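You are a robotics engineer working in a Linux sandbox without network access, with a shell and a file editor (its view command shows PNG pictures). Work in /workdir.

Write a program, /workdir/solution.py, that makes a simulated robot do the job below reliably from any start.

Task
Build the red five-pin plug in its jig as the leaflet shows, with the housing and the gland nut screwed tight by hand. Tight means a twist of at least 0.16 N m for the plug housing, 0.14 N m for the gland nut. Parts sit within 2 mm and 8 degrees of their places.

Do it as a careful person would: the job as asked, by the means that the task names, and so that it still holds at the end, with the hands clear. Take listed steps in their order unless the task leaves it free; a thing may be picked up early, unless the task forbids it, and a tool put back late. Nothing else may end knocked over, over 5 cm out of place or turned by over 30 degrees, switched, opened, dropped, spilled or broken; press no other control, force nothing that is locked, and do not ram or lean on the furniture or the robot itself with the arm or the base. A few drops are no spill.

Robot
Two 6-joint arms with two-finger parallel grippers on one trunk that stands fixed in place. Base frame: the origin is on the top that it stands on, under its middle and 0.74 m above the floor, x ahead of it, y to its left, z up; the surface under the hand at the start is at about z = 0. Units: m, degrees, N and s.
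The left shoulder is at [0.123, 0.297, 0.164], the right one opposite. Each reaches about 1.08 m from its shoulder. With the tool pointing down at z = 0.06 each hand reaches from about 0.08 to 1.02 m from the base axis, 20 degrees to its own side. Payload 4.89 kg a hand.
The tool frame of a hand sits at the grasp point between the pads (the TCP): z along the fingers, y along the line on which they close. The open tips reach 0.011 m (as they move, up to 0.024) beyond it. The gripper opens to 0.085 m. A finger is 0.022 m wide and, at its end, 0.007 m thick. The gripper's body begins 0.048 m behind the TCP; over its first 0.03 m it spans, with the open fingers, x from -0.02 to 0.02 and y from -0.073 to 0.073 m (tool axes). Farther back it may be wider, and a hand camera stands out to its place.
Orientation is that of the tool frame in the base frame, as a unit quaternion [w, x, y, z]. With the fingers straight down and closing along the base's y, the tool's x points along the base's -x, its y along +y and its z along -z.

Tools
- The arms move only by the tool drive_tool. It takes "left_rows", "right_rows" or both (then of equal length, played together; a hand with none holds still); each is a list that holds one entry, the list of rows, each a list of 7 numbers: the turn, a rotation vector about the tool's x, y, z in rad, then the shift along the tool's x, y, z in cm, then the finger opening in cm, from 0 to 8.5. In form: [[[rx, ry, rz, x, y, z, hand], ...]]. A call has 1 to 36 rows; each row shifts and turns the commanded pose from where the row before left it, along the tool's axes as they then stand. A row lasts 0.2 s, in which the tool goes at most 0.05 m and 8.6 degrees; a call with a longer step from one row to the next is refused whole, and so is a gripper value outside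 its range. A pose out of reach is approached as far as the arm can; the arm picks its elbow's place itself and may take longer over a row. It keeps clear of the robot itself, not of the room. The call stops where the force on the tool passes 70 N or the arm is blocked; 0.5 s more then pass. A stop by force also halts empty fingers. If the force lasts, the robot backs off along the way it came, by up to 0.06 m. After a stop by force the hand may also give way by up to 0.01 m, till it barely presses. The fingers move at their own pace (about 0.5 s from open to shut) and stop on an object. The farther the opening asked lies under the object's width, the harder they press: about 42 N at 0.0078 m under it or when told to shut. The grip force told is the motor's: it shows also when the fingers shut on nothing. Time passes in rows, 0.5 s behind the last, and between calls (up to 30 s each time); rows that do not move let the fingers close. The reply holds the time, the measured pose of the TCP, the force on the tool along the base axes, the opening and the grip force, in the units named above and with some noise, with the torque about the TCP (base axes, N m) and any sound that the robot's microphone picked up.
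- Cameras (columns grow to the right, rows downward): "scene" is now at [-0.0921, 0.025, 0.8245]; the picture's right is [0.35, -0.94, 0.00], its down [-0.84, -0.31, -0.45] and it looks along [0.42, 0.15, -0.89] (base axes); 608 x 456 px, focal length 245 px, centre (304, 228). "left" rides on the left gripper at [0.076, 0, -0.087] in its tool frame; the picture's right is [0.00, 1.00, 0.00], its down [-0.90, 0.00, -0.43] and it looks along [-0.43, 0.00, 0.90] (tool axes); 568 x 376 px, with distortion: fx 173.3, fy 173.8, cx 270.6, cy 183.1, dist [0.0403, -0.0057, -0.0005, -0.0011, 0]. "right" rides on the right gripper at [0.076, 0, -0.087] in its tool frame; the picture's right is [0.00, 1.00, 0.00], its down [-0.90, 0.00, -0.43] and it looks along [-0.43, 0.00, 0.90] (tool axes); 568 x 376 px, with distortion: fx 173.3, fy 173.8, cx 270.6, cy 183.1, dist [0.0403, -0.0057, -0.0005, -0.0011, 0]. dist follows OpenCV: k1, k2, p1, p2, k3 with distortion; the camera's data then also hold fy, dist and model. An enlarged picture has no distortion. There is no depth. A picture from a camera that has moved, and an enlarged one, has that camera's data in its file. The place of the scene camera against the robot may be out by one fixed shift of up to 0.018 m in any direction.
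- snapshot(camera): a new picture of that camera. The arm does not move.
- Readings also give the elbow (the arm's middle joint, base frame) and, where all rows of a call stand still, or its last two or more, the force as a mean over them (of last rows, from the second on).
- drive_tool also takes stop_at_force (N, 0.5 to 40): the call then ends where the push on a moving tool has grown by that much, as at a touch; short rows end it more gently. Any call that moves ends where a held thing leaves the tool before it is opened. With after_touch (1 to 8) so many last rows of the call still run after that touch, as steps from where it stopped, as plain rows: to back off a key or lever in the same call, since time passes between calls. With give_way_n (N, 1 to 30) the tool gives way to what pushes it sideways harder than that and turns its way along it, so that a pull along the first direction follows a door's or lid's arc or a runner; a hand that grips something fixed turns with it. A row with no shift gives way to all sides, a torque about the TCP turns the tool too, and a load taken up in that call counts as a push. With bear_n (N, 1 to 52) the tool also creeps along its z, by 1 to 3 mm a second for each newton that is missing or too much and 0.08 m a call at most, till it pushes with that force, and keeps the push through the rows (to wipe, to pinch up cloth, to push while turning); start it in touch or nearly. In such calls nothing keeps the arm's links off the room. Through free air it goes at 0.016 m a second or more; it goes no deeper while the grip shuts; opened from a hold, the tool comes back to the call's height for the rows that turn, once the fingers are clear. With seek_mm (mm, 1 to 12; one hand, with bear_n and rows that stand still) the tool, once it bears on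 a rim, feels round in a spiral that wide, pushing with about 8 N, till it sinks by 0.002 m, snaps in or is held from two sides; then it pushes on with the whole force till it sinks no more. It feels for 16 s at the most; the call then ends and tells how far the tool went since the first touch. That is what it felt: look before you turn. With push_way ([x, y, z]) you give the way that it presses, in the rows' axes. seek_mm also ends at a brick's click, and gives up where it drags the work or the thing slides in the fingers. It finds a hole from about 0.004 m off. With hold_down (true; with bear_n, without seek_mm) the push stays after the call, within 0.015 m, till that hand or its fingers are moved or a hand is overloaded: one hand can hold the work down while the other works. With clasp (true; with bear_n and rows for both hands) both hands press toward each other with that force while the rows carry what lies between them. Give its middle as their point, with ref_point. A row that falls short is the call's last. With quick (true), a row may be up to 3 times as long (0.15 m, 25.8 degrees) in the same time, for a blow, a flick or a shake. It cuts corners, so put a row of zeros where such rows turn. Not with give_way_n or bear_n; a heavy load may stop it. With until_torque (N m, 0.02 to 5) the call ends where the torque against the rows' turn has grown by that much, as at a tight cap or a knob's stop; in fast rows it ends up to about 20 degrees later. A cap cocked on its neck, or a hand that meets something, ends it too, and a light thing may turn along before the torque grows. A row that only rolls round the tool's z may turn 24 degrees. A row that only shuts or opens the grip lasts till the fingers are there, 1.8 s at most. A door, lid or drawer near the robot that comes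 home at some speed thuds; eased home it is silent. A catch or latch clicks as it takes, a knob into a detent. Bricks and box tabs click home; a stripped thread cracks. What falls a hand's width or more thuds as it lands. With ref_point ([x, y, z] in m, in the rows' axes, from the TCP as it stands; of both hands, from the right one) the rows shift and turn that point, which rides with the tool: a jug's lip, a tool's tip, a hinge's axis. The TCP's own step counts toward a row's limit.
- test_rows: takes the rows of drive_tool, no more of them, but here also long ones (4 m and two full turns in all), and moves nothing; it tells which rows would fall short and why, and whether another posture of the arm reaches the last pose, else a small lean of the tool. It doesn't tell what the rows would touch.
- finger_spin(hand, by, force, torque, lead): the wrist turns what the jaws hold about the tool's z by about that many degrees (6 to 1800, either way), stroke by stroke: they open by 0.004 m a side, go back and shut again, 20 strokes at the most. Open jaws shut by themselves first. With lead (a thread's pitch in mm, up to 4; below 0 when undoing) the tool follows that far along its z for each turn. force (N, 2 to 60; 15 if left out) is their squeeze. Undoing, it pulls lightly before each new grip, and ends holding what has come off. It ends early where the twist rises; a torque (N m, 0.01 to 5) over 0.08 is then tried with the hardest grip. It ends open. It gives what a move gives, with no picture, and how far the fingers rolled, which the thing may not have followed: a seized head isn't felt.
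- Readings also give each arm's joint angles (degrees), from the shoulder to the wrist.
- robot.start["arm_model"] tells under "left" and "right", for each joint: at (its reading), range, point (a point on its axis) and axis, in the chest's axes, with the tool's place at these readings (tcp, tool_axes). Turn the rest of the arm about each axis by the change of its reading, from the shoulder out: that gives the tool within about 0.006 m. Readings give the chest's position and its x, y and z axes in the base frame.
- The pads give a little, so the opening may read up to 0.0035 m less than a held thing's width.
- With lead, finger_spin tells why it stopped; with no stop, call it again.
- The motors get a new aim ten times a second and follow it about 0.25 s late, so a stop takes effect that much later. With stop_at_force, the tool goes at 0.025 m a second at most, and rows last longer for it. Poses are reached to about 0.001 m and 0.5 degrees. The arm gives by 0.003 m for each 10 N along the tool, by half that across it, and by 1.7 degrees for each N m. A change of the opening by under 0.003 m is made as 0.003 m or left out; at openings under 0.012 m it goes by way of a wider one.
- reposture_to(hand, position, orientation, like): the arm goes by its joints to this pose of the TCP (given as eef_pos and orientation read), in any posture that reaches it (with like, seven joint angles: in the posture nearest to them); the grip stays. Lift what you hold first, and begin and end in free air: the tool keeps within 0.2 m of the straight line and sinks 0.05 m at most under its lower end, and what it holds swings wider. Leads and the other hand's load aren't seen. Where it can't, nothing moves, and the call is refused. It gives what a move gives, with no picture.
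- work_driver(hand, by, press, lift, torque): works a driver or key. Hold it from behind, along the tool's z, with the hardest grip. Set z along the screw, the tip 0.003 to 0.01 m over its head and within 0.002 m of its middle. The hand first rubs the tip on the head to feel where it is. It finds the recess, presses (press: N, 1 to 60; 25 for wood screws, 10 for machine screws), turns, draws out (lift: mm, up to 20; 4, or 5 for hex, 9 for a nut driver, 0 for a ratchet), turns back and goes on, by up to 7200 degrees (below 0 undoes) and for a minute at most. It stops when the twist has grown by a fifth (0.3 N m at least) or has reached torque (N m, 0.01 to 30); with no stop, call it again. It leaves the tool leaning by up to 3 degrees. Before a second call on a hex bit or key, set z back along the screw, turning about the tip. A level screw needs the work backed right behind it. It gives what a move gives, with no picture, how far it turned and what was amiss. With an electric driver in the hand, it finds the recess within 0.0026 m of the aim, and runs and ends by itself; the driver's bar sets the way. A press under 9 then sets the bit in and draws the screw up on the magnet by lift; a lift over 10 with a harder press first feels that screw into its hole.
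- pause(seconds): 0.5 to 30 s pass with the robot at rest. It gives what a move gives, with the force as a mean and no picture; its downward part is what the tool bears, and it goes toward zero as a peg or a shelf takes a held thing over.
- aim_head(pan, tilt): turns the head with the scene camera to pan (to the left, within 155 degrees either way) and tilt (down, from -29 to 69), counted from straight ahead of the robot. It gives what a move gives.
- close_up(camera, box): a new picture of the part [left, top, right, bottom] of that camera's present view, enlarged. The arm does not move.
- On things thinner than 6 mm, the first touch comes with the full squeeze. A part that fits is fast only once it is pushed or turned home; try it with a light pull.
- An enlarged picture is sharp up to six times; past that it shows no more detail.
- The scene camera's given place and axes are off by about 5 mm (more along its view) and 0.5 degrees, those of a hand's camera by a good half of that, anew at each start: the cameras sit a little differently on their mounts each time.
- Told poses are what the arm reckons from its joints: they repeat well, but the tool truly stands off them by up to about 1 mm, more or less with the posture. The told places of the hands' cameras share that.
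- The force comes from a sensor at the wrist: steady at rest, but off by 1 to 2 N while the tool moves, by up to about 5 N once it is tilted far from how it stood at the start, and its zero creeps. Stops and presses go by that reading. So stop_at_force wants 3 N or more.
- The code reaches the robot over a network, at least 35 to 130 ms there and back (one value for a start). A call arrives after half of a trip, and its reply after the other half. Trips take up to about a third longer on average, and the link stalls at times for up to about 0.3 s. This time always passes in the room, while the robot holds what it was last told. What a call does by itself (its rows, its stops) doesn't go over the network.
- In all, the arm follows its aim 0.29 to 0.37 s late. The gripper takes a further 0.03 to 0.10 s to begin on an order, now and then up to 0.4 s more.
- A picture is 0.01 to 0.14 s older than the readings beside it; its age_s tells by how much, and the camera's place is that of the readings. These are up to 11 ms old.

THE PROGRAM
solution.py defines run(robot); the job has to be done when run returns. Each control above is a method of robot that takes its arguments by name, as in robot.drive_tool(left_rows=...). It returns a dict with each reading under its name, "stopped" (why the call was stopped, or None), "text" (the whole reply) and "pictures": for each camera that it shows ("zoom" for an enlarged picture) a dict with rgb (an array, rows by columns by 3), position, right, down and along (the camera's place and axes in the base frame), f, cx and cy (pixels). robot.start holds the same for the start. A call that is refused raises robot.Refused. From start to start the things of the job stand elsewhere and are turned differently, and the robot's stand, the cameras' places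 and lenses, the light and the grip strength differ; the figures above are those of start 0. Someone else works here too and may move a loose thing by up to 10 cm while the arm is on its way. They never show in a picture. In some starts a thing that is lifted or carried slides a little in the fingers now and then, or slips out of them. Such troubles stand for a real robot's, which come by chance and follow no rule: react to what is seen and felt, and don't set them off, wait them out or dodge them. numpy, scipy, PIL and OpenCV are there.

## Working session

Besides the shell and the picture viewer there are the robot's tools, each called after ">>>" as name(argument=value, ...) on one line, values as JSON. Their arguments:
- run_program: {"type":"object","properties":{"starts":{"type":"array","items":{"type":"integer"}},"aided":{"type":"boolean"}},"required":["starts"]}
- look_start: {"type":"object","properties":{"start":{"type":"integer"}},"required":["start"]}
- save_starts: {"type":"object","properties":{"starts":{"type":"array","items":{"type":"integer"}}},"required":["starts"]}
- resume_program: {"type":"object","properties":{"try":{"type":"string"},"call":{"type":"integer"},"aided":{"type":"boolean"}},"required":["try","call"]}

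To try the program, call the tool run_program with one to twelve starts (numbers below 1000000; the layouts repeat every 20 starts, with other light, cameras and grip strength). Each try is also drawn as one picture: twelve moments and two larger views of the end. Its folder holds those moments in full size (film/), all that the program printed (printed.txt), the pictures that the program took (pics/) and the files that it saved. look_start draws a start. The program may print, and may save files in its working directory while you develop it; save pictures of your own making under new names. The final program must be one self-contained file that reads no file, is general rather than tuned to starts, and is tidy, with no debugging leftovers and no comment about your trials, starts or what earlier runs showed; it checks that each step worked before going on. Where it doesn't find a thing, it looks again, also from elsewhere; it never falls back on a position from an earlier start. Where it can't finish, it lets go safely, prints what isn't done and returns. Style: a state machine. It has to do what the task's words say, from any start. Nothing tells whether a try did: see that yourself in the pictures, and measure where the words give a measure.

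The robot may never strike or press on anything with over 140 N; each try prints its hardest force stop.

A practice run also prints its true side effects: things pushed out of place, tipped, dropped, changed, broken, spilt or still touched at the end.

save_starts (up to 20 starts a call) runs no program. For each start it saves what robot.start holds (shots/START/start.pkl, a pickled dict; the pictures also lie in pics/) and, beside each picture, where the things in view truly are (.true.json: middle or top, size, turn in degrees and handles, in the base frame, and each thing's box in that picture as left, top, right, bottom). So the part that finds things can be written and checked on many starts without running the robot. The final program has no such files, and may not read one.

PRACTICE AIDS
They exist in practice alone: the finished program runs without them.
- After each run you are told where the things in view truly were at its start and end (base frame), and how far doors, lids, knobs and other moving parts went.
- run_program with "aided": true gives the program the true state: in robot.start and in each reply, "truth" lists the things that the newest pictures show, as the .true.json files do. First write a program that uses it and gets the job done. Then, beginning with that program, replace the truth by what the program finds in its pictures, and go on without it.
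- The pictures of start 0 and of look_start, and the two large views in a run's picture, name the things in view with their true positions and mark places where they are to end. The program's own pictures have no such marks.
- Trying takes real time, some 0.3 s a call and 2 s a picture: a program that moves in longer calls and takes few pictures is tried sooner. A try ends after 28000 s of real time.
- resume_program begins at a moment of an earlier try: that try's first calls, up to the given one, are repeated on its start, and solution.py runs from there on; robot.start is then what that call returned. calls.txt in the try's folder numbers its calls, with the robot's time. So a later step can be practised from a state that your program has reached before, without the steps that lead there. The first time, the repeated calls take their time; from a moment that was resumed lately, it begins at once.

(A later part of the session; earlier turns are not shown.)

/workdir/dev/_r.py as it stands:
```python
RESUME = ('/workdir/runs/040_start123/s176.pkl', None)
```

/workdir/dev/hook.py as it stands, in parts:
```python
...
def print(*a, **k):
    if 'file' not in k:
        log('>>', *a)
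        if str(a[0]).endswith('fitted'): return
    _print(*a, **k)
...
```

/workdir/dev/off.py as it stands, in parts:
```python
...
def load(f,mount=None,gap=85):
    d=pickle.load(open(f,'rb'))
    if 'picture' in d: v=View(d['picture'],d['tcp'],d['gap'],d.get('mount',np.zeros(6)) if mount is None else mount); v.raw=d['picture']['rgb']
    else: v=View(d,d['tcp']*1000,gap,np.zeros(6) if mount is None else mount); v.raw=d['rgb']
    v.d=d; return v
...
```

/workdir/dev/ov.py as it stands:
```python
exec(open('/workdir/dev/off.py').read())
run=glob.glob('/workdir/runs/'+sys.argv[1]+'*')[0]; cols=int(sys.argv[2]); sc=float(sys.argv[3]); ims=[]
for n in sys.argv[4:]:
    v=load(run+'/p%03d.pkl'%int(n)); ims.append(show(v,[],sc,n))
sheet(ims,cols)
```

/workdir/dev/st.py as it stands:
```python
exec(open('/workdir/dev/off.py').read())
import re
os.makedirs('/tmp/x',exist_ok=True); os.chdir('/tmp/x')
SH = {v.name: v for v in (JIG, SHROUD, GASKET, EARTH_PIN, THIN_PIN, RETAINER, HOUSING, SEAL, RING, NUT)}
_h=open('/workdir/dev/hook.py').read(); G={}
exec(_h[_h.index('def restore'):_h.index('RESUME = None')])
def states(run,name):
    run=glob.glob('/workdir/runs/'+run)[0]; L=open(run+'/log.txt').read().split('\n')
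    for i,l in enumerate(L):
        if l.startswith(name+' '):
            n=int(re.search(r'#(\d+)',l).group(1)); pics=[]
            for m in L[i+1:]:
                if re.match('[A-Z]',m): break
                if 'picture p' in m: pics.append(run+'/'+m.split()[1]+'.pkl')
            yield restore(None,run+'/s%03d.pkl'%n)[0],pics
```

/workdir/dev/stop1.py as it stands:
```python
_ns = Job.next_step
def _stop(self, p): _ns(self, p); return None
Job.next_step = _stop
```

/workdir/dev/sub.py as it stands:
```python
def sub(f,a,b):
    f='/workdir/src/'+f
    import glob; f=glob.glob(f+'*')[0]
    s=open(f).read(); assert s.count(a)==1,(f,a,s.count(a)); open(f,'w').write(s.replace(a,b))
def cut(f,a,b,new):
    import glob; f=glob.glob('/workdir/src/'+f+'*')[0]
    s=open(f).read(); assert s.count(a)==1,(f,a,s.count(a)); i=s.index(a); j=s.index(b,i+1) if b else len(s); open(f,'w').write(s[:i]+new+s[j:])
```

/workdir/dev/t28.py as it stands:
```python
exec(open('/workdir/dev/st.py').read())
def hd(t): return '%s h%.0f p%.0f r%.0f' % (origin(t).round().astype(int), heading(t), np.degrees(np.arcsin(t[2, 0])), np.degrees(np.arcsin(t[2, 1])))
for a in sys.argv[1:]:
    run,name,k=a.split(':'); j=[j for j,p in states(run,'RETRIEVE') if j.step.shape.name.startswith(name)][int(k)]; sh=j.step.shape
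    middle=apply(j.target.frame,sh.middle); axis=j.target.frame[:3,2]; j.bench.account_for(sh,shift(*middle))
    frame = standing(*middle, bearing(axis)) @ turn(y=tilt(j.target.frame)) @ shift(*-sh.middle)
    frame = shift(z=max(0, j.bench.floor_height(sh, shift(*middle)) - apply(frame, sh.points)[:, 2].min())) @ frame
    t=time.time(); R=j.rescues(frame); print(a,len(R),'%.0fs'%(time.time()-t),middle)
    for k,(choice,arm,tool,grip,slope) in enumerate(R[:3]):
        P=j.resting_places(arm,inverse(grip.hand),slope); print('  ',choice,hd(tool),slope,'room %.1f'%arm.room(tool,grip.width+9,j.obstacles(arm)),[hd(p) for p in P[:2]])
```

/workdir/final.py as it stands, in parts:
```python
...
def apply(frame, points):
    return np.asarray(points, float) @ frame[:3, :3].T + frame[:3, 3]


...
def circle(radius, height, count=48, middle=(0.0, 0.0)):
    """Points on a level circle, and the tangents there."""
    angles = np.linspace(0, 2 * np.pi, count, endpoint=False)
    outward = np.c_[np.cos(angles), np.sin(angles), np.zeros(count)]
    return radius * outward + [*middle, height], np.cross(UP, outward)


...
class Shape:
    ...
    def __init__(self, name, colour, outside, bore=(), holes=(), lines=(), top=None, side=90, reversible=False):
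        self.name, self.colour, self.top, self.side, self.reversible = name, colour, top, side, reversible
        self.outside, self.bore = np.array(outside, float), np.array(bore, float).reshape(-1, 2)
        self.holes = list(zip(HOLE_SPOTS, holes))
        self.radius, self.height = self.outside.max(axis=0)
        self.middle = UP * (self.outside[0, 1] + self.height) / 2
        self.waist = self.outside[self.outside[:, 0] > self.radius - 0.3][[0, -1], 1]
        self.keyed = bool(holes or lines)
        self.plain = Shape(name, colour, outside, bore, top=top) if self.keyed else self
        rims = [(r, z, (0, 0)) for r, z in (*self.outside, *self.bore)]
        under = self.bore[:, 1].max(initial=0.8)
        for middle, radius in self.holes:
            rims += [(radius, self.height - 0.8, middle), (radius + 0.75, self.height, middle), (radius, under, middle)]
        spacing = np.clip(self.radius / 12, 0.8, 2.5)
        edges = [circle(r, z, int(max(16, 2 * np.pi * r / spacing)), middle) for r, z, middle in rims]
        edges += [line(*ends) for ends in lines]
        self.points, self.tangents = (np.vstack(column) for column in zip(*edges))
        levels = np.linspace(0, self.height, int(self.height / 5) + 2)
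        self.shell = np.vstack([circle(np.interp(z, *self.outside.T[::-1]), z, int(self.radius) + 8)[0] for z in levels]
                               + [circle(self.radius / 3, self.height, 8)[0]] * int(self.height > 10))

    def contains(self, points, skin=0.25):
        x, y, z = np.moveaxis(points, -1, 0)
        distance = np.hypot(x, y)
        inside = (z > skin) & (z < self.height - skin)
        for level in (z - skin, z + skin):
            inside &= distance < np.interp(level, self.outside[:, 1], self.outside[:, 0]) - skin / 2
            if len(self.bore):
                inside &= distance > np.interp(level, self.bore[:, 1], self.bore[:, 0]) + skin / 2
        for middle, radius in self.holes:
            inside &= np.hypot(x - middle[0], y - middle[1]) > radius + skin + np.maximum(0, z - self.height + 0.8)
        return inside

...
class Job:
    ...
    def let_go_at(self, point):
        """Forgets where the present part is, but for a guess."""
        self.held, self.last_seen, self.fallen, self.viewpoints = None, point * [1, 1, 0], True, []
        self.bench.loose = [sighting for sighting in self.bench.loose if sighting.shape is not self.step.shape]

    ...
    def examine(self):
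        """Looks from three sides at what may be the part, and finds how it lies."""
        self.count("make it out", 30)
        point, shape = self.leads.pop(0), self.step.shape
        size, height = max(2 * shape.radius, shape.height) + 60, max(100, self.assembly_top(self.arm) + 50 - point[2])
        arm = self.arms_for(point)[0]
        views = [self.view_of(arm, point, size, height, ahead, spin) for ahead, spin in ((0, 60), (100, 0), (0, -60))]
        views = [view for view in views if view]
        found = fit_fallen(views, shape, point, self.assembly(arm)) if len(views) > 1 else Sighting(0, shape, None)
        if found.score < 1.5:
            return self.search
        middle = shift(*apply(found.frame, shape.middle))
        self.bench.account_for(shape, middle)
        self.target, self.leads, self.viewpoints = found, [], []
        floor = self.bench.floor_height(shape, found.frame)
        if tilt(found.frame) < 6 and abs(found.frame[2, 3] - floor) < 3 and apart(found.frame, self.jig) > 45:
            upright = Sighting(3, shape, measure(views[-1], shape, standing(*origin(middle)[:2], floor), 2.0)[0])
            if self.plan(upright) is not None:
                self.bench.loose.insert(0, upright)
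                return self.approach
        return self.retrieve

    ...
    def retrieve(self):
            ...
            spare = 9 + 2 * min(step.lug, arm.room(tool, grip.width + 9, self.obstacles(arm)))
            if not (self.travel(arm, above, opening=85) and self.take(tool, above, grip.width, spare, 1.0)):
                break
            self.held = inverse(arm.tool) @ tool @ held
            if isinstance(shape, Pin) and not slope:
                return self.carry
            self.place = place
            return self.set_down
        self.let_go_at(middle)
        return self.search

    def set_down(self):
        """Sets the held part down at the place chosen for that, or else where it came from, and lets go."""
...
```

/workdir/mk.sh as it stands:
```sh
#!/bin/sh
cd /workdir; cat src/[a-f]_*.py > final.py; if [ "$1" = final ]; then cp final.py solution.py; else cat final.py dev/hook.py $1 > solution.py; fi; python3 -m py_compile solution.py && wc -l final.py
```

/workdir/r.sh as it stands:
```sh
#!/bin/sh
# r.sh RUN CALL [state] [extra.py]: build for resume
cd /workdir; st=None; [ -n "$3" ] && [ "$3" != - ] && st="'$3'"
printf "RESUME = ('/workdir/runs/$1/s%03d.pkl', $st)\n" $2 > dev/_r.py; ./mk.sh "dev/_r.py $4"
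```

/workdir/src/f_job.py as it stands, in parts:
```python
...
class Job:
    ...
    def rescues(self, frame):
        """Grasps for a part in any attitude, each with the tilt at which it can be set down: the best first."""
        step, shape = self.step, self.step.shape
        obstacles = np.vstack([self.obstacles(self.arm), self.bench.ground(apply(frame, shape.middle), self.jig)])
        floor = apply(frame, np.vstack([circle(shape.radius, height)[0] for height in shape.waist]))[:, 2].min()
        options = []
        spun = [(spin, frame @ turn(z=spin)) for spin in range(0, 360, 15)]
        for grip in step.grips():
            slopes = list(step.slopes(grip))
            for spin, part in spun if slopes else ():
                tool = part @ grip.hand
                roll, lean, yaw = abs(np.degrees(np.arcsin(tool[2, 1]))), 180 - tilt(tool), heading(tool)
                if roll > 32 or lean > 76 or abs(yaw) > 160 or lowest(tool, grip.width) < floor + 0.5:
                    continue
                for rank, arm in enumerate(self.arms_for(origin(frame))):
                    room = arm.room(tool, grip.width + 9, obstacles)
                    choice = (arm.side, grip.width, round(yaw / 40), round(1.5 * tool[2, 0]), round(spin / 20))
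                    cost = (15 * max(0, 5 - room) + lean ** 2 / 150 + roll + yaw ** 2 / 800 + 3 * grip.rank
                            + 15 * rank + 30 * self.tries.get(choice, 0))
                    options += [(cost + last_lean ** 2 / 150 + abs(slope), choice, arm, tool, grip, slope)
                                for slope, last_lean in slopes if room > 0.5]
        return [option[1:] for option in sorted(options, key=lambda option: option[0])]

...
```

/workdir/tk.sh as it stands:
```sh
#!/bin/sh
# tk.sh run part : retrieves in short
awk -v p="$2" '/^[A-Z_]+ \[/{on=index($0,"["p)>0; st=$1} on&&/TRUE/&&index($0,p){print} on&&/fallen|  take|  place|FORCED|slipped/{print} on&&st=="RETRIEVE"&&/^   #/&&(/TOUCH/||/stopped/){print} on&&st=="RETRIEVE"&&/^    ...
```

>>> resume_program(try="040_start123", call=176, aided=true)

```text
start 123: the program ran to its end; ended at 314 s after 40 calls; force stops 0; side effects: none; picture: runs/042_start123/film.png
truly, at the start (base frame, m): plug shroud middle [0.315, 0.295, 0.031], turned -77.0 degrees; pin retainer middle [0.316, -0.045, 0.01], turned -88.0 degrees; gasket middle [0.235, 0.276, 0.007], turned -77.0 degrees; cable seal middle [0.319, -0.11, 0.013], turned -88.0 degrees; clamp ring middle [0.321, -0.162, 0.01], turned -88.0 degrees; plug housing middle [0.295, 0.377, 0.036], turned -77.0 degrees; gland nut middle [0.214, 0.361, 0.017], turned -77.0 degrees; five-pin plug leaflet middle [0.512, 0.086, 0.133], turned -91.0 degrees; housing tray middle [0.266, 0.327, 0.007], turned -77.0 degrees; gland tray middle [0.318, -0.1, 0.007], turned -88.0 degrees
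truly, at the end (base frame, m): plug shroud middle [0.198, 0.1, 0.039], turned -90.0 degrees; pin retainer middle [0.316, -0.045, 0.01], turned -88.0 degrees; gasket middle [0.2, 0.101, 0.052], turned -80.0 degrees; cable seal middle [0.319, -0.11, 0.013], turned -88.0 degrees; clamp ring middle [0.321, -0.162, 0.01], turned -88.0 degrees; thick earth pin middle [0.228, 0.264, 0.009], turned 161.0 degrees; thin pin middle [0.133, -0.121, 0.038], turned -68.0 degrees; thin pin middle [0.145, -0.148, 0.038], turned -68.0 degrees; plug housing middle [0.295, 0.377, 0.036], turned -77.0 degrees; gland nut middle [0.214, 0.361, 0.017], turned -77.0 degrees; electric cross screwdriver middle [0.239, 0.87, 0.159], turned -90.0 degrees; scorched tier middle [0.28, -0.44, 0.021], turned -90.0 degrees; gland tray middle [0.318, -0.1, 0.007], turned -88.0 degrees; prong carrier middle [0.068, 0.913, 0.012], turned -90.0 degrees; core parts holder middle [0.09, 0.9, 0.005], turned -90.0 degrees; tower lid middle [0.175, -0.44, 0.007], turned -90.0 degrees
(340, 480, 330)  h60/p28:0 h60/p18:0 h-120/p-18:0 h60/p-2:0 h60/p-22:0 h-120/p22:0 h-120/p2:0
(340, 650, 380)  h60/p28:0 h60/p18:0 h-120/p-18:0 h60/p-2:0 h60/p-22:0 h-120/p22:0 h-120/p2:0
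(200, 750, 380)  h60/p28:0 h60/p18:0 h-120/p-18:0 h60/p-2:0 h60/p-22:0 h-120/p22:0 h-120/p2:0
(480, 420, 420)  h60/p28:0 h60/p18:0 h-120/p-18:0 h60/p-2:0 h60/p-22:0 h-120/p22:0 h-120/p2:0
(60, 780, 380)  h60/p28:0 h60/p18:0 h-120/p-18:0 h60/p-2:0 h60/p-22:0 h-120/p22:0 h-120/p2:0
real 42 s, pictures 36
```

```bash
cd /workdir; grep SHORT runs/042_start123/log.txt | sed 's/.*(row/(row/' | cut -c1-170 | sed -n '1,7p;15,21p;29,35p'; python3 - <<'E'
import pickle
d=pickle.load(open('/workdir/shots/3/start.pkl','rb')); m=d['arm_model']['right']; print(m['range'], m['at'], m['point'])
E
```

```text
(row 3: joint 3 at its end (1 is at the shoulder); short by 0.037 m and 4.0 degrees; no clear posture reaches the last pose from here)
(row 3: the arm would meet the other arm; short by 0.021 m and 2.0 degrees; no clear posture reaches the last pose from here)
(row 3: joint 6 at its end (1 is at the shoulder); short by 0.037 m and 8.0 degrees; no clear posture reaches the last pose from here)
(row 4: the arm would meet the other arm; short by 0.217 m and 0.0 degrees; no clear posture reaches the last pose from here)
(row 4: the arm would meet the other arm; short by 0.203 m and 0.0 degrees; no clear posture reaches the last pose from here)
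(row 3: joint 6 at its end (1 is at the shoulder); short by 0.035 m and 8.0 degrees; no clear posture reaches the last pose from here)
(row 3: joint 6 at its end (1 is at the shoulder); short by 0.034 m and 8.0 degrees; no clear posture reaches the last pose from here)
(row 3: the arm would meet the other arm; short by 0.15 m and 18.0 degrees; no clear posture reaches the last pose from here; it does with the tool turned by [13.0, 23.0,
(row 3: the arm would meet the other arm; short by 0.147 m and 16.0 degrees; no clear posture reaches the last pose from here; it does with the tool turned by [7.0, 12.0,
(row 3: the arm would meet the other arm; short by 0.178 m and 37.0 degrees; no clear posture reaches the last pose from here; it does with the tool turned by [14.0, 25.0
(row 3: the arm would meet the other arm; short by 0.108 m and 12.0 degrees; another posture of the arm reaches the last pose)
(row 3: the arm would meet the other arm; short by 0.088 m and 9.0 degrees; another posture of the arm reaches the last pose)
(row 3: the arm would meet the other arm; short by 0.115 m and 25.0 degrees; another posture of the arm reaches the last pose)
(row 3: the arm would meet the other arm; short by 0.108 m and 23.0 degrees; another posture of the arm reaches the last pose)
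(row 3: the arm would meet the other arm; short by 0.12 m and 14.0 degrees; another posture of the arm reaches the last pose)
(row 3: the arm would meet the other arm; short by 0.109 m and 11.0 degrees; another posture of the arm reaches the last pose)
(row 3: the arm would meet the other arm; short by 0.136 m and 29.0 degrees; another posture of the arm reaches the last pose)
(row 3: the arm would meet the other arm; short by 0.056 m and 6.0 degrees; another posture of the arm reaches the last pose)
(row 3: the arm would meet the other arm; short by 0.027 m and 3.0 degrees; another posture of the arm reaches the last pose)
(row 3: the arm would meet the other arm; short by 0.046 m and 10.0 degrees; another posture of the arm reaches the last pose)
(row 3: the arm would meet the other arm; short by 0.056 m and 12.0 degrees; another posture of the arm reaches the last pose)
[[-170.0, 170.0], [-95.0, 112.0], [0.0, 0.0], [2.0, 164.0], [-66.0, 273.0], [-170.0, 170.0], [-175.0, 175.0]] [11.58, 1.93, 0.0, 88.87, 90.79, 89.93, 11.57] [[0.06, -0.42, 0.0], [0.0323, -0.2848, 0.0], [0.0323, -0.2848, 0.0], [0.0726, -0.4103, 0.4248], [0.4566, -0.3316, 0.4194], [0.4311, -0.2072, 0.4194], [0.529, -0.187, 0.3194]]
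```

```bash
cd /workdir; grep -m1 "^RETRIEVE \[gasket" runs/040_start121/log.txt; grep -m1 "^RETRIEVE \[clamp" runs/040_start122/log.txt; n=$(grep -m1 "^RETRIEVE \[gasket" runs/040_start121/log.txt | sed 's/.*#\([0-9]*\).*/\1/'); ./r.sh 040_start121 $n - "dev/stop1.py"
```

```text
RETRIEVE [gasket] #151 real 794 cpu 178
RETRIEVE [clamp ring] #321 real 1776 cpu 280
1634 final.py
```

>>> resume_program(try="040_start121", call=151, aided=true)

```text
start 121: the program ran to its end; ended at 1412 s after 365 calls; force stops 0; side effects: none; picture: runs/043_start121/film.png
truly, at the start (base frame, m): plug shroud middle [0.397, 0.157, 0.031], turned -103.0 degrees; pin retainer middle [0.449, -0.138, 0.01], turned -100.0 degrees; gasket middle [0.317, 0.176, 0.007], turned -103.0 degrees; cable seal middle [0.438, -0.202, 0.013], turned -100.0 degrees; clamp ring middle [0.429, -0.253, 0.01], turned -100.0 degrees; plug housing middle [0.416, 0.24, 0.036], turned -103.0 degrees; gland nut middle [0.337, 0.261, 0.017], turned -103.0 degrees; five-pin plug leaflet middle [0.622, -0.003, 0.133], turned -90.0 degrees; scorched tier middle [0.38, -0.54, 0.021], turned -90.0 degrees; housing tray middle [0.367, 0.208, 0.007], turned -103.0 degrees; gland tray middle [0.44, -0.192, 0.007], turned -100.0 degrees; socket tier middle [0.38, -0.64, 0.021], turned -90.0 degrees; tower lid middle [0.275, -0.54, 0.007], turned -90.0 degrees
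truly, at the end (base frame, m): plug shroud middle [0.298, 0.0, 0.039], turned -90.0 degrees; pin retainer middle [0.449, -0.138, 0.01], turned -100.0 degrees; gasket middle [0.3, 0.0, 0.052], turned -33.0 degrees; cable seal middle [0.438, -0.202, 0.013], turned -100.0 degrees; clamp ring middle [0.429, -0.253, 0.01], turned -100.0 degrees; thick earth pin middle [0.203, -0.205, 0.038], turned -122.0 degrees; thin pin middle [0.235, -0.154, 0.038], turned -122.0 degrees; thin pin middle [0.219, -0.179, 0.038], turned -122.0 degrees; plug housing middle [0.416, 0.24, 0.036], turned -103.0 degrees; gland nut middle [0.337, 0.261, 0.017], turned -103.0 degrees; housing tray middle [0.367, 0.208, 0.007], turned -103.0 degrees; pin holder middle [0.203, -0.205, 0.014], turned -122.0 degrees; gland tray middle [0.44, -0.192, 0.007], turned -100.0 degrees; five-pin plug leaflet middle [0.622, -0.003, 0.133], turned -90.0 degrees; electric cross screwdriver middle [0.339, 0.77, 0.159], turned -90.0 degrees; way bar (green end pushed in: it drives in; red: o middle [0.334, 0.77, 0.108], slid to 0.005 (shut -0.005, open 0.005)
truly, parts that move: way bar (green end pushed in: it drives in; red: o slides from -5 (shut) to 5 (open) mm: 5 at the start, 5 to 5 on the way, 5 at the end
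real 1861 s, pictures 124
```

```bash
cd /workdir; ./tk.sh 043_start121 "gasket" | head -30; python3 dev/sum.py 043;  ./r.sh 040_start122 321 - "dev/stop1.py"
```

```text
 take right [308.6 26.7 86.1] h 26 pitch 42 roll 10 shorts 0
g12.8 g12.4 #158 351s drive r [312.8 28.4 91.3] gap 12.8 F [0.8, 1.4, 1.8] row 3 : TOUCH
g12.8 TRUE gasket [311. 3. 60.] yaw -101.0 tilt 47 [0.029, 0.091]
 fallen 1.91 [310.7 3.5 60.1] tilt 45.3 toward 15
 take right [321.4 -17.3 86.1] h 4 pitch 43 roll -11 shorts 0
g13.2 #177 414s drive r [326.7 -16.1 91.2] gap 13.2 F [-0.1, 0.5, 2.7] row 12 : TOUCH
 TRUE gasket [312. 3. 59.] yaw -102.0 tilt 48 [0.027, 0.091]
 fallen 0.78 [299. 6.7 37. ] tilt 29.4 toward 133
 fallen 1.87 [311.1 3.3 59.1] tilt 47.0 toward 13
 take right [308.9 21.6 88.9] h 35 pitch 39 roll 21 shorts 0
g13.2 #212 532s drive r [311.9 23. 92.2] gap 13.2 F [-0.1, 0.1, 1.7] row 4 : TOUCH
 TRUE gasket [312. 3. 59.] yaw -103.0 tilt 47 [0.028, 0.091]
 fallen 1.01 [308.9 3.2 25. ] tilt 38.7 toward -163
 fallen 1.99 [311.6 3.7 58.7] tilt 46.1 toward 14
 take left [322.4 -17.2 84.7] h 3 pitch 44 roll -11 shorts 0
g13.2 #241 629s drive l [329.3 -15.3 91.9] gap 12.8 F [0.9, 1.2, 0.9] row 12 : TOUCH
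g12.8 g13.2 TRUE gasket [312. 3. 59.] yaw -102.0 tilt 49 [0.027, 0.091]
 fallen 1.71 [311.4 3.3 59. ] tilt 47.5 toward 14
 take left [309.3 21.6 88.7] h 35 pitch 40 roll 22 shorts 0
g13.2 g13.6 #263 703s drive l [314.1 22.8 93. ] gap 13.2 F [1.2, 1.0, 1.4] row 2 : TOUCH
g13.2 g13.6 fallen 0.96 [303.9 1.1 32.2] tilt 47.3 toward 8
 fallen 1.80 [311.3 3.6 59.1] tilt 47.1 toward 14
 take right [322.6 -17.2 85. ] h 4 pitch 45 roll -11 shorts 0
g12.8 #298 817s drive r [329.2 -15.6 90.6] gap 12.8 F [-0.4, 1.4, 2.7] row 12 : TOUCH
 TRUE gasket [313. 4. 58.] yaw -101.0 tilt 51 [0.025, 0.091]
 fallen 0.90 [308.1 -5.8 18.2] tilt 15.1 toward 55
 fallen 0.37 [354.3 274.3 27. ] tilt 85.1 toward -53
 fallen 0.84 [301. 5.6 31. ] tilt 29.8 toward 70
 fallen 1.77 [311.8 4.6 58.1] tilt 49.5 toward 18
 take left [301.4 15.7 89.7] h -142 pitch 23 roll -22 shorts 3
043_start121 gasket:RsseRssessseRsseseRsseRssessseRssesesseseRssessssssesessseRssessesseseseRDsseapclirv
1634 final.py
```

>>> resume_program(try="040_start122", call=321, aided=true)

```text
start 122: the program ran to its end; ended at 1866 s after 616 calls; force stops 0; side effects: none; picture: runs/044_start122/film.png
truly, at the start (base frame, m): plug shroud middle [0.292, 0.161, 0.031], turned -63.0 degrees; pin retainer middle [0.358, -0.177, 0.01], turned -92.0 degrees; gasket middle [0.218, 0.124, 0.007], turned -63.0 degrees; cable seal middle [0.355, -0.242, 0.013], turned -92.0 degrees; clamp ring middle [0.353, -0.294, 0.01], turned -92.0 degrees; plug housing middle [0.253, 0.236, 0.036], turned -63.0 degrees; gland nut middle [0.178, 0.202, 0.017], turned -63.0 degrees; five-pin plug leaflet middle [0.579, -0.029, 0.133], turned -92.0 degrees; scorched tier middle [0.38, -0.54, 0.021], turned -90.0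 degrees; gland tray middle [0.356, -0.232, 0.007], turned -92.0 degrees; socket tier middle [0.38, -0.64, 0.021], turned -90.0 degrees; tower lid middle [0.275, -0.54, 0.007], turned -90.0 degrees; charger tier middle [0.275, -0.64, 0.015], turned -90.0 degrees
truly, at the end (base frame, m): plug shroud middle [0.298, 0.0, 0.039], turned -90.0 degrees; pin retainer middle [0.3, -0.001, 0.071], turned -91.0 degrees; gasket middle [0.3, -0.001, 0.052], turned -64.0 degrees; cable seal middle [0.3, 0.0, 0.118], turned -73.0 degrees; clamp ring middle [0.469, -0.112, 0.013], turned 4.0 degrees; plug housing middle [0.3, 0.0, 0.087], turned -60.0 degrees; gland nut middle [0.178, 0.202, 0.017], turned -63.0 degrees; scorched tier middle [0.38, -0.54, 0.021], turned -90.0 degrees; gland tray middle [0.356, -0.232, 0.007], turned -92.0 degrees; tower lid middle [0.275, -0.54, 0.007], turned -90.0 degrees; socket tier middle [0.38, -0.64, 0.021], turned -90.0 degrees; charger tier middle [0.275, -0.64, 0.015], turned -90.0 degrees; pin holder middle [0.202, -0.145, 0.014], turned -78.0 degrees; housing tray middle [0.236, 0.181, 0.007], turned -63.0 degrees; electric cross screwdriver middle [0.339, 0.77, 0.159], turned -90.0 degrees
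Stopped: too many tries to find it. Not done: clamp ring, gland nut.
real 2568 s, pictures 154
```

```bash
cd /workdir; ./tk.sh 044_start122 "clamp ring" | head -30; python3 dev/sum.py 044
```

```text
 TRUE clamp ring [ 469. -112. 13.] yaw 4.0 tilt 90 [-0.004, 0.03]
 fallen 0.71 [125.9 367.9 34.6] tilt 61.0 toward 134
 fallen 1.48 [ 297.2 -399.9 -9.5] tilt 82.5 toward 90
 fallen 1.76 [ 234.8 -401. -6.7] tilt 77.0 toward -90
 take right [ 239.2 -405.2 31.8] h 87 pitch 3 roll 15 shorts 15
g35.6 g0.0 g36.0 fallen 0.97 [ 226.8 -170. 104.6] tilt 80.8 toward 12
 fallen 1.76 [ 232.9 -400.6 -7.1] tilt 79.8 toward -91
 take right [ 237.7 -395.7 31.4] h -93 pitch -1 roll -15 shorts 19
g36.0 g0.0 g36.0 fallen 0.70 [125.1 367.3 34.4] tilt 61.2 toward 134
 fallen 1.80 [ 144.3 -400.5 -6.2] tilt 81.5 toward -89
 fallen 1.71 [ 242.9 -400.2 -4.3] tilt 78.6 toward -91
 take right [ 247.7 -398.4 32. ] h 86 pitch 21 roll 15 shorts 71
g35.6 g0.0 g36.0 fallen 0.61 [124.8 368.1 33. ] tilt 61.1 toward 134
 fallen 1.87 [ 144.5 -400.6 -5. ] tilt 80.3 toward -90
 fallen 1.40 [ 160. -399.6 -4.7] tilt 82.4 toward 89
 fallen 0.09 [ 34.8 -189.9 -21.8] tilt 56.1 toward -70
 fallen 0.69 [ 229.9 -217.2 14.6] tilt 88.6 toward -76
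 fallen 1.77 [ 238.4 -400.2 -2.6] tilt 76.8 toward -91
 take right [ 243.2 -397.8 32.1] h -94 pitch -23 roll -15 shorts 62
g36.0 g0.0 g36.0 fallen 0.67 [124.7 368.4 32.5] tilt 61.1 toward 134
 fallen 0.77 [ 207.5 -231.3 17.6] tilt 81.4 toward 102
 fallen 1.82 [ 146.2 -400.4 -3.5] tilt 80.0 toward -90
044_start122 clamp ring:ssssssessesseRssesseRssessssesssseRsseRssessssesssseRssesesesseRssessssesssesseRsG Stopped: too many tries to find it. Not done: clamp ring, gland nut.
```

```bash
cd /workdir; head -12 runs/044_start122/log.txt | cut -c1-150; sed -n 322,345p runs/044_start122/calls.txt | cut -c1-60 | awk '{print $4}' | uniq -c; python3 dev/ov.py 043_start121 3 0.7 $(grep -A14 "^EXAMINE" runs/043_start121/log.txt | grep -m3 -o "picture p[0-9]*" | sed 's/picture p0*//' | tr '\n' ' ')
```

```text
SEARCH [clamp ring] #321 real 861 cpu 1
   #323 775s drive r [493.  -68.7 340.3] gap 85.2 F [-0.4, -0.2, 0.6] Tz -0.03  
      miss [-0.6 -0.1  0.3] 0.3 deg 
   picture p068 at [ 468.6 -111.9    0. ]
      TRUE plug shroud [298.   0.  39.] yaw -90.0 tilt 0 [0.012, 0.065]
      TRUE pin retainer [300.  -1.  71.] yaw -91.0 tilt 0 [0.065, 0.077]
      TRUE gasket [300.  -1.  52.] yaw -64.0 tilt 0 [0.049, 0.055]
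      TRUE cable seal [300.   0. 118.] yaw -73.0 tilt 0 [0.109, 0.127]
      TRUE clamp ring [ 469. -112.   13.] yaw 4.0 tilt 90 [-0.004, 0.03]
      TRUE plug housing [300.   0.  87.] yaw -60.0 tilt 0 [0.055, 0.118]
      TRUE gland nut [178. 202.  17.] yaw -63.0 tilt 0 [0.004, 0.029]
      TRUE five-pin plug leaflet [579. -29. 133.] yaw -92.0 tilt 0 [0.0, 0.265]
      1 test_rows
      1 drive_tool
      1 close_up
      1 test_rows
      1 drive_tool
      1 close_up
      1 test_rows
      1 drive_tool
      1 close_up
      1 drive_tool
      1 test_rows
      1 drive_tool
      1 close_up
      1 test_rows
      1 drive_tool
      1 close_up
      1 test_rows
      1 drive_tool
      1 close_up
      1 test_rows
      1 drive_tool
      1 close_up
      1 test_rows
      1 drive_tool
```

```bash
cd /workdir; python3 - <<'E'
exec(open('/workdir/dev/sub.py').read())
cut('b',"        self.shell = np.vstack([circle(np.interp","    def contains",'''        wall = [circle(np.interp(z, *self.outside.T[::-1]), z, int(self.radius) + 8)[0] for z in levels]
        lid = [circle(r, self.height, int(1.5 * r) + 2)[0] for r in np.arange(3, self.outside[-1, 0] - 2, 4)]
        self.shell = np.vstack(wall + lid if self.height > 10 else wall)

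''')
sub('f',"""        if found.score < 1.5:
""","""        if found.score < 1.5 or apply(found.frame, shape.points)[:, 2].min() < -7:
""")
sub('f',"""        self.let_go_at(middle)
        return self.search
""","""        self.let_go_at(middle)
        self.leads = [middle]
        return self.examine
""")
E
python3 dev/t28.py 040_start121:gasket:0; cat runs/0[34]*/log.txt | grep "fallen [12]" | sed 's/[][]/ /g' | awk '$2>=1.5{print int($5)}' | sort -n | uniq -c | head -20 | tr '\n' ';'
```

```text
040_start121:gasket:0 0 10s [310.45   3.42  59.99]
      1 -9;      1 -7;      3 -6;      1 -5;      3 -4;      3 -3;      1 -2;      4 2;      9 3;     27 4;      7 5;      6 6;     12 8;     12 9;      3 10;      2 11;      4 12;      2 13;      1 15;      2 17;
```

```bash
cd /workdir; sed -i 's/if roll > 32 or lean > 76/if roll > 52 or lean > 76/' src/f_job.py; python3 dev/t28.py 040_start121:gasket:0 040_start121:gasket:4 040_start126:housing:0
```

```text
040_start121:gasket:0 178 15s [310.45   3.42  59.99]
   ('right', 4.2, -1, 0, 14) [306   4  95] h-54 p10 r-42 0 room 1.8 ['[432 -26  24] h0 p0 r0', '[142  24  24] h0 p0 r0']
   ('right', 4.2, -2, 0, 14) [307   7  95] h-74 p7 r-44 0 room 2.1 ['[435 -26  25] h0 p10 r0', '[145  24  25] h0 p10 r0']
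   ('right', 4.2, -2, 0, 14) [308   3  95] h-74 p14 r-44 0 room 2.3 ['[427 -22  25] h-30 p20 r0', '[149  24  25] h0 p20 r0']
040_start121:gasket:4 88 20s [312.61   3.06  58.5 ]
   ('right', 4.2, 1, 1, 3) [311   9  93] h58 p22 r41 0 room 0.7 ['[ 303 -114   24] h60 p0 r0', '[432  26  24] h0 p0 r0']
   ('right', 4.2, -1, 0, 14) [311   4  93] h-58 p11 r-48 0 room 0.9 ['[432 -26  24] h0 p0 r0', '[162  64  24] h0 p0 r0']
   ('left', 4.2, 1, 1, 3) [311   9  93] h58 p22 r41 0 room 0.0 ['[ 303 -114   24] h60 p0 r0', '[432  26  24] h0 p0 r0']
040_start126:housing:0 5908 24s [198.86  22.52  30.67]
   ('right', 56.8, 0, 1, 14) [204  22  56] h-4 p30 r-0 115 room 25.9 ['[420 -40  41] h90 p-35 r0', '[420  90  41] h-90 p-35 r0']
   ('right', 56.8, 0, -1, 14) [194  23  56] h-4 p-30 r-0 -115 room 49.5 ['[420 -40  40] h-90 p35 r0', '[420  90  40] h90 p35 r0']
   ('right', 56.8, 0, 1, 14) [204  24  56] h11 p30 r-0 115 room 19.2 ['[420 -40  41] h90 p-35 r0', '[420  90  41] h-90 p-35 r0']
```

```bash
cd /workdir; ./r.sh 040_start121 151 - "dev/stop1.py"
```

```text
1636 final.py
```

>>> resume_program(try="040_start121", call=151, aided=true)

```text
start 121: the program ran to its end; ended at 541 s after 79 calls; force stops 0; side effects: none; picture: runs/045_start121/film.png
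truly, at the start (base frame, m): plug shroud middle [0.397, 0.157, 0.031], turned -103.0 degrees; pin retainer middle [0.449, -0.138, 0.01], turned -100.0 degrees; gasket middle [0.317, 0.176, 0.007], turned -103.0 degrees; cable seal middle [0.438, -0.202, 0.013], turned -100.0 degrees; clamp ring middle [0.429, -0.253, 0.01], turned -100.0 degrees; plug housing middle [0.416, 0.24, 0.036], turned -103.0 degrees; gland nut middle [0.337, 0.261, 0.017], turned -103.0 degrees; five-pin plug leaflet middle [0.622, -0.003, 0.133], turned -90.0 degrees; scorched tier middle [0.38, -0.54, 0.021], turned -90.0 degrees; housing tray middle [0.367, 0.208, 0.007], turned -103.0 degrees; gland tray middle [0.44, -0.192, 0.007], turned -100.0 degrees; socket tier middle [0.38, -0.64, 0.021], turned -90.0 degrees; tower lid middle [0.275, -0.54, 0.007], turned -90.0 degrees
truly, at the end (base frame, m): plug shroud middle [0.298, 0.0, 0.039], turned -89.0 degrees; pin retainer middle [0.449, -0.138, 0.01], turned -100.0 degrees; gasket middle [0.3, 0.0, 0.052], turned -37.0 degrees; cable seal middle [0.438, -0.202, 0.013], turned -100.0 degrees; clamp ring middle [0.429, -0.253, 0.01], turned -100.0 degrees; thick earth pin middle [0.203, -0.205, 0.038], turned -122.0 degrees; thin pin middle [0.235, -0.154, 0.038], turned -122.0 degrees; thin pin middle [0.219, -0.179, 0.038], turned -122.0 degrees; plug housing middle [0.416, 0.24, 0.036], turned -103.0 degrees; gland nut middle [0.337, 0.261, 0.017], turned -103.0 degrees; housing tray middle [0.367, 0.208, 0.007], turned -103.0 degrees; pin holder middle [0.203, -0.205, 0.014], turned -122.0 degrees; gland tray middle [0.44, -0.192, 0.007], turned -100.0 degrees; five-pin plug leaflet middle [0.622, -0.003, 0.133], turned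 -90.0 degrees; electric cross screwdriver middle [0.339, 0.77, 0.159], turned -90.0 degrees; way bar (green end pushed in: it drives in; red: o middle [0.334, 0.77, 0.108], slid to 0.005 (shut -0.005, open 0.005)
truly, parts that move: way bar (green end pushed in: it drives in; red: o slides from -5 (shut) to 5 (open) mm: 5 at the start, 5 to 5 on the way, 5 at the end
real 376 s, pictures 48
```

```bash
cd /workdir; ./tk.sh 045_start121 "gasket" | head -12; python3 dev/sum.py 045;  ./r.sh 040_start122 321 retrieve "dev/stop1.py"
```

```text
 take right [305.8 3.7 94.7] h -54 pitch 10 roll -42 shorts 0
g12.8 g0.0 g12.8 TRUE gasket [312. 5. 59.] yaw -101.0 tilt 48 [0.027, 0.091]
 fallen 1.89 [311.2 5.1 58.9] tilt 47.1 toward 20
 take right [311.1 -1. 93.4] h -30 pitch 21 roll -39 shorts 0
g13.2 g0.0 g12.8 TRUE gasket [311. 3. 61.] yaw -108.0 tilt 36 [0.035, 0.087]
 fallen 2.12 [310.2 3.6 61.1] tilt 35.4 toward 18
 take right [301.3 5.6 94.9] h -72 pitch 8 roll -35 shorts 0
g13.2 g3.6 place [435.4 -26. 24.9] h 0 pitch 10 roll 0 part tilt 0
 TRUE gasket [439. 1. 3.] yaw -37.0 tilt 0 [0.0, 0.006]
 fallen 1.94 [438.4 1.5 2.3] tilt 1.0 toward 97
 take right [438. 27.4 25.4] h 0 pitch 0 roll 0 shorts 0
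 TRUE gasket [301. 0. 90.] yaw -37.0 tilt 3 [0.085, 0.095]
045_start121 gasket:ReReRDsseapclirv
1636 final.py
```

>>> resume_program(try="040_start122", call=321, aided=true)

```text
start 122: the program ran to its end; ended at 1106 s after 121 calls; force stops 0; side effects: none; picture: runs/046_start122/film.png
truly, at the start (base frame, m): plug shroud middle [0.292, 0.161, 0.031], turned -63.0 degrees; pin retainer middle [0.358, -0.177, 0.01], turned -92.0 degrees; gasket middle [0.218, 0.124, 0.007], turned -63.0 degrees; cable seal middle [0.355, -0.242, 0.013], turned -92.0 degrees; clamp ring middle [0.353, -0.294, 0.01], turned -92.0 degrees; plug housing middle [0.253, 0.236, 0.036], turned -63.0 degrees; gland nut middle [0.178, 0.202, 0.017], turned -63.0 degrees; five-pin plug leaflet middle [0.579, -0.029, 0.133], turned -92.0 degrees; scorched tier middle [0.38, -0.54, 0.021], turned -90.0 degrees; gland tray middle [0.356, -0.232, 0.007], turned -92.0 degrees; socket tier middle [0.38, -0.64, 0.021], turned -90.0 degrees; tower lid middle [0.275, -0.54, 0.007], turned -90.0 degrees; charger tier middle [0.275, -0.64, 0.015], turned -90.0 degrees
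truly, at the end (base frame, m): plug shroud middle [0.298, 0.0, 0.039], turned -90.0 degrees; pin retainer middle [0.3, -0.001, 0.071], turned -91.0 degrees; gasket middle [0.3, -0.001, 0.052], turned -64.0 degrees; cable seal middle [0.3, -0.001, 0.118], turned -73.0 degrees; clamp ring middle [0.3, 0.0, 0.124], turned -135.0 degrees; plug housing middle [0.3, 0.0, 0.087], turned -60.0 degrees; gland nut middle [0.178, 0.202, 0.017], turned -63.0 degrees; pin holder middle [0.202, -0.145, 0.014], turned -78.0 degrees; housing tray middle [0.236, 0.181, 0.007], turned -63.0 degrees; five-pin plug leaflet middle [0.579, -0.029, 0.133], turned -92.0 degrees; gland tray middle [0.356, -0.232, 0.007], turned -92.0 degrees; scorched tier middle [0.38, -0.54, 0.021], turned -90.0 degrees; tower lid middle [0.275, -0.54, 0.007], turned -90.0 degrees; socket tier middle [0.38, -0.64, 0.021], turned -90.0 degrees; charger tier middle [0.275, -0.64, 0.015], turned -90.0 degrees
truly, parts that move: way bar (green end pushed in: it drives in; red: o slides from -5 (shut) to 5 (open) mm: 5 at the start, 5 to 5 on the way, 5 at the end
real 594 s, pictures 86
```

```bash
cd /workdir; ./tk.sh 046_start122 "clamp ring" | head -16; python3 dev/sum.py 046
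```

```text
 take right [ 454.7 -113. 32.3] h 4 pitch -15 roll 0 shorts 0
g20.8 g12.0 place [412.6 15.8 35.2] h 30 pitch 0 roll 0 part tilt 90
 TRUE clamp ring [413. 16. 13.] yaw 30.0 tilt 90 [-0.005, 0.032]
 fallen 2.05 [413.5 16.4 13. ] tilt 90.0 toward 120
 take right [413.5 16.4 27.2] h -60 pitch 0 roll 0 shorts 1
g36.0 g25.6 place [420. 20. 27.2] h -60 pitch 0 roll 0 part tilt 90
 TRUE clamp ring [420. 20. 13.] yaw 30.0 tilt 90 [-0.006, 0.032]
 fallen 1.97 [420.3 20.7 13.3] tilt 89.8 toward -60
 take right [420.3 20.7 27.3] h -60 pitch -0 roll 0 shorts 0
g35.2 g26.0 place [420. 20. 27.2] h 90 pitch 0 roll 0 part tilt 90
 TRUE clamp ring [419. 21. 13.] yaw 180.0 tilt 90 [-0.005, 0.032]
 fallen 1.83 [419.3 20.7 11.7] tilt 88.3 toward 90
 take left [419.3 31.8 28.9] h -90 pitch -18 roll 0 shorts 3
g35.2 g26.0 place [385.2 320. 17.4] h 0 pitch 70 roll 0 part tilt 0
 TRUE clamp ring [374. 320. 6.] yaw -135.0 tilt 180 [0.0, 0.012]
 fallen 1.92 [374.2 320.6 3.6] tilt 0.5 toward 61
046_start122 clamp ring:RDsseRDsseRDsseRDsseapclirv
```

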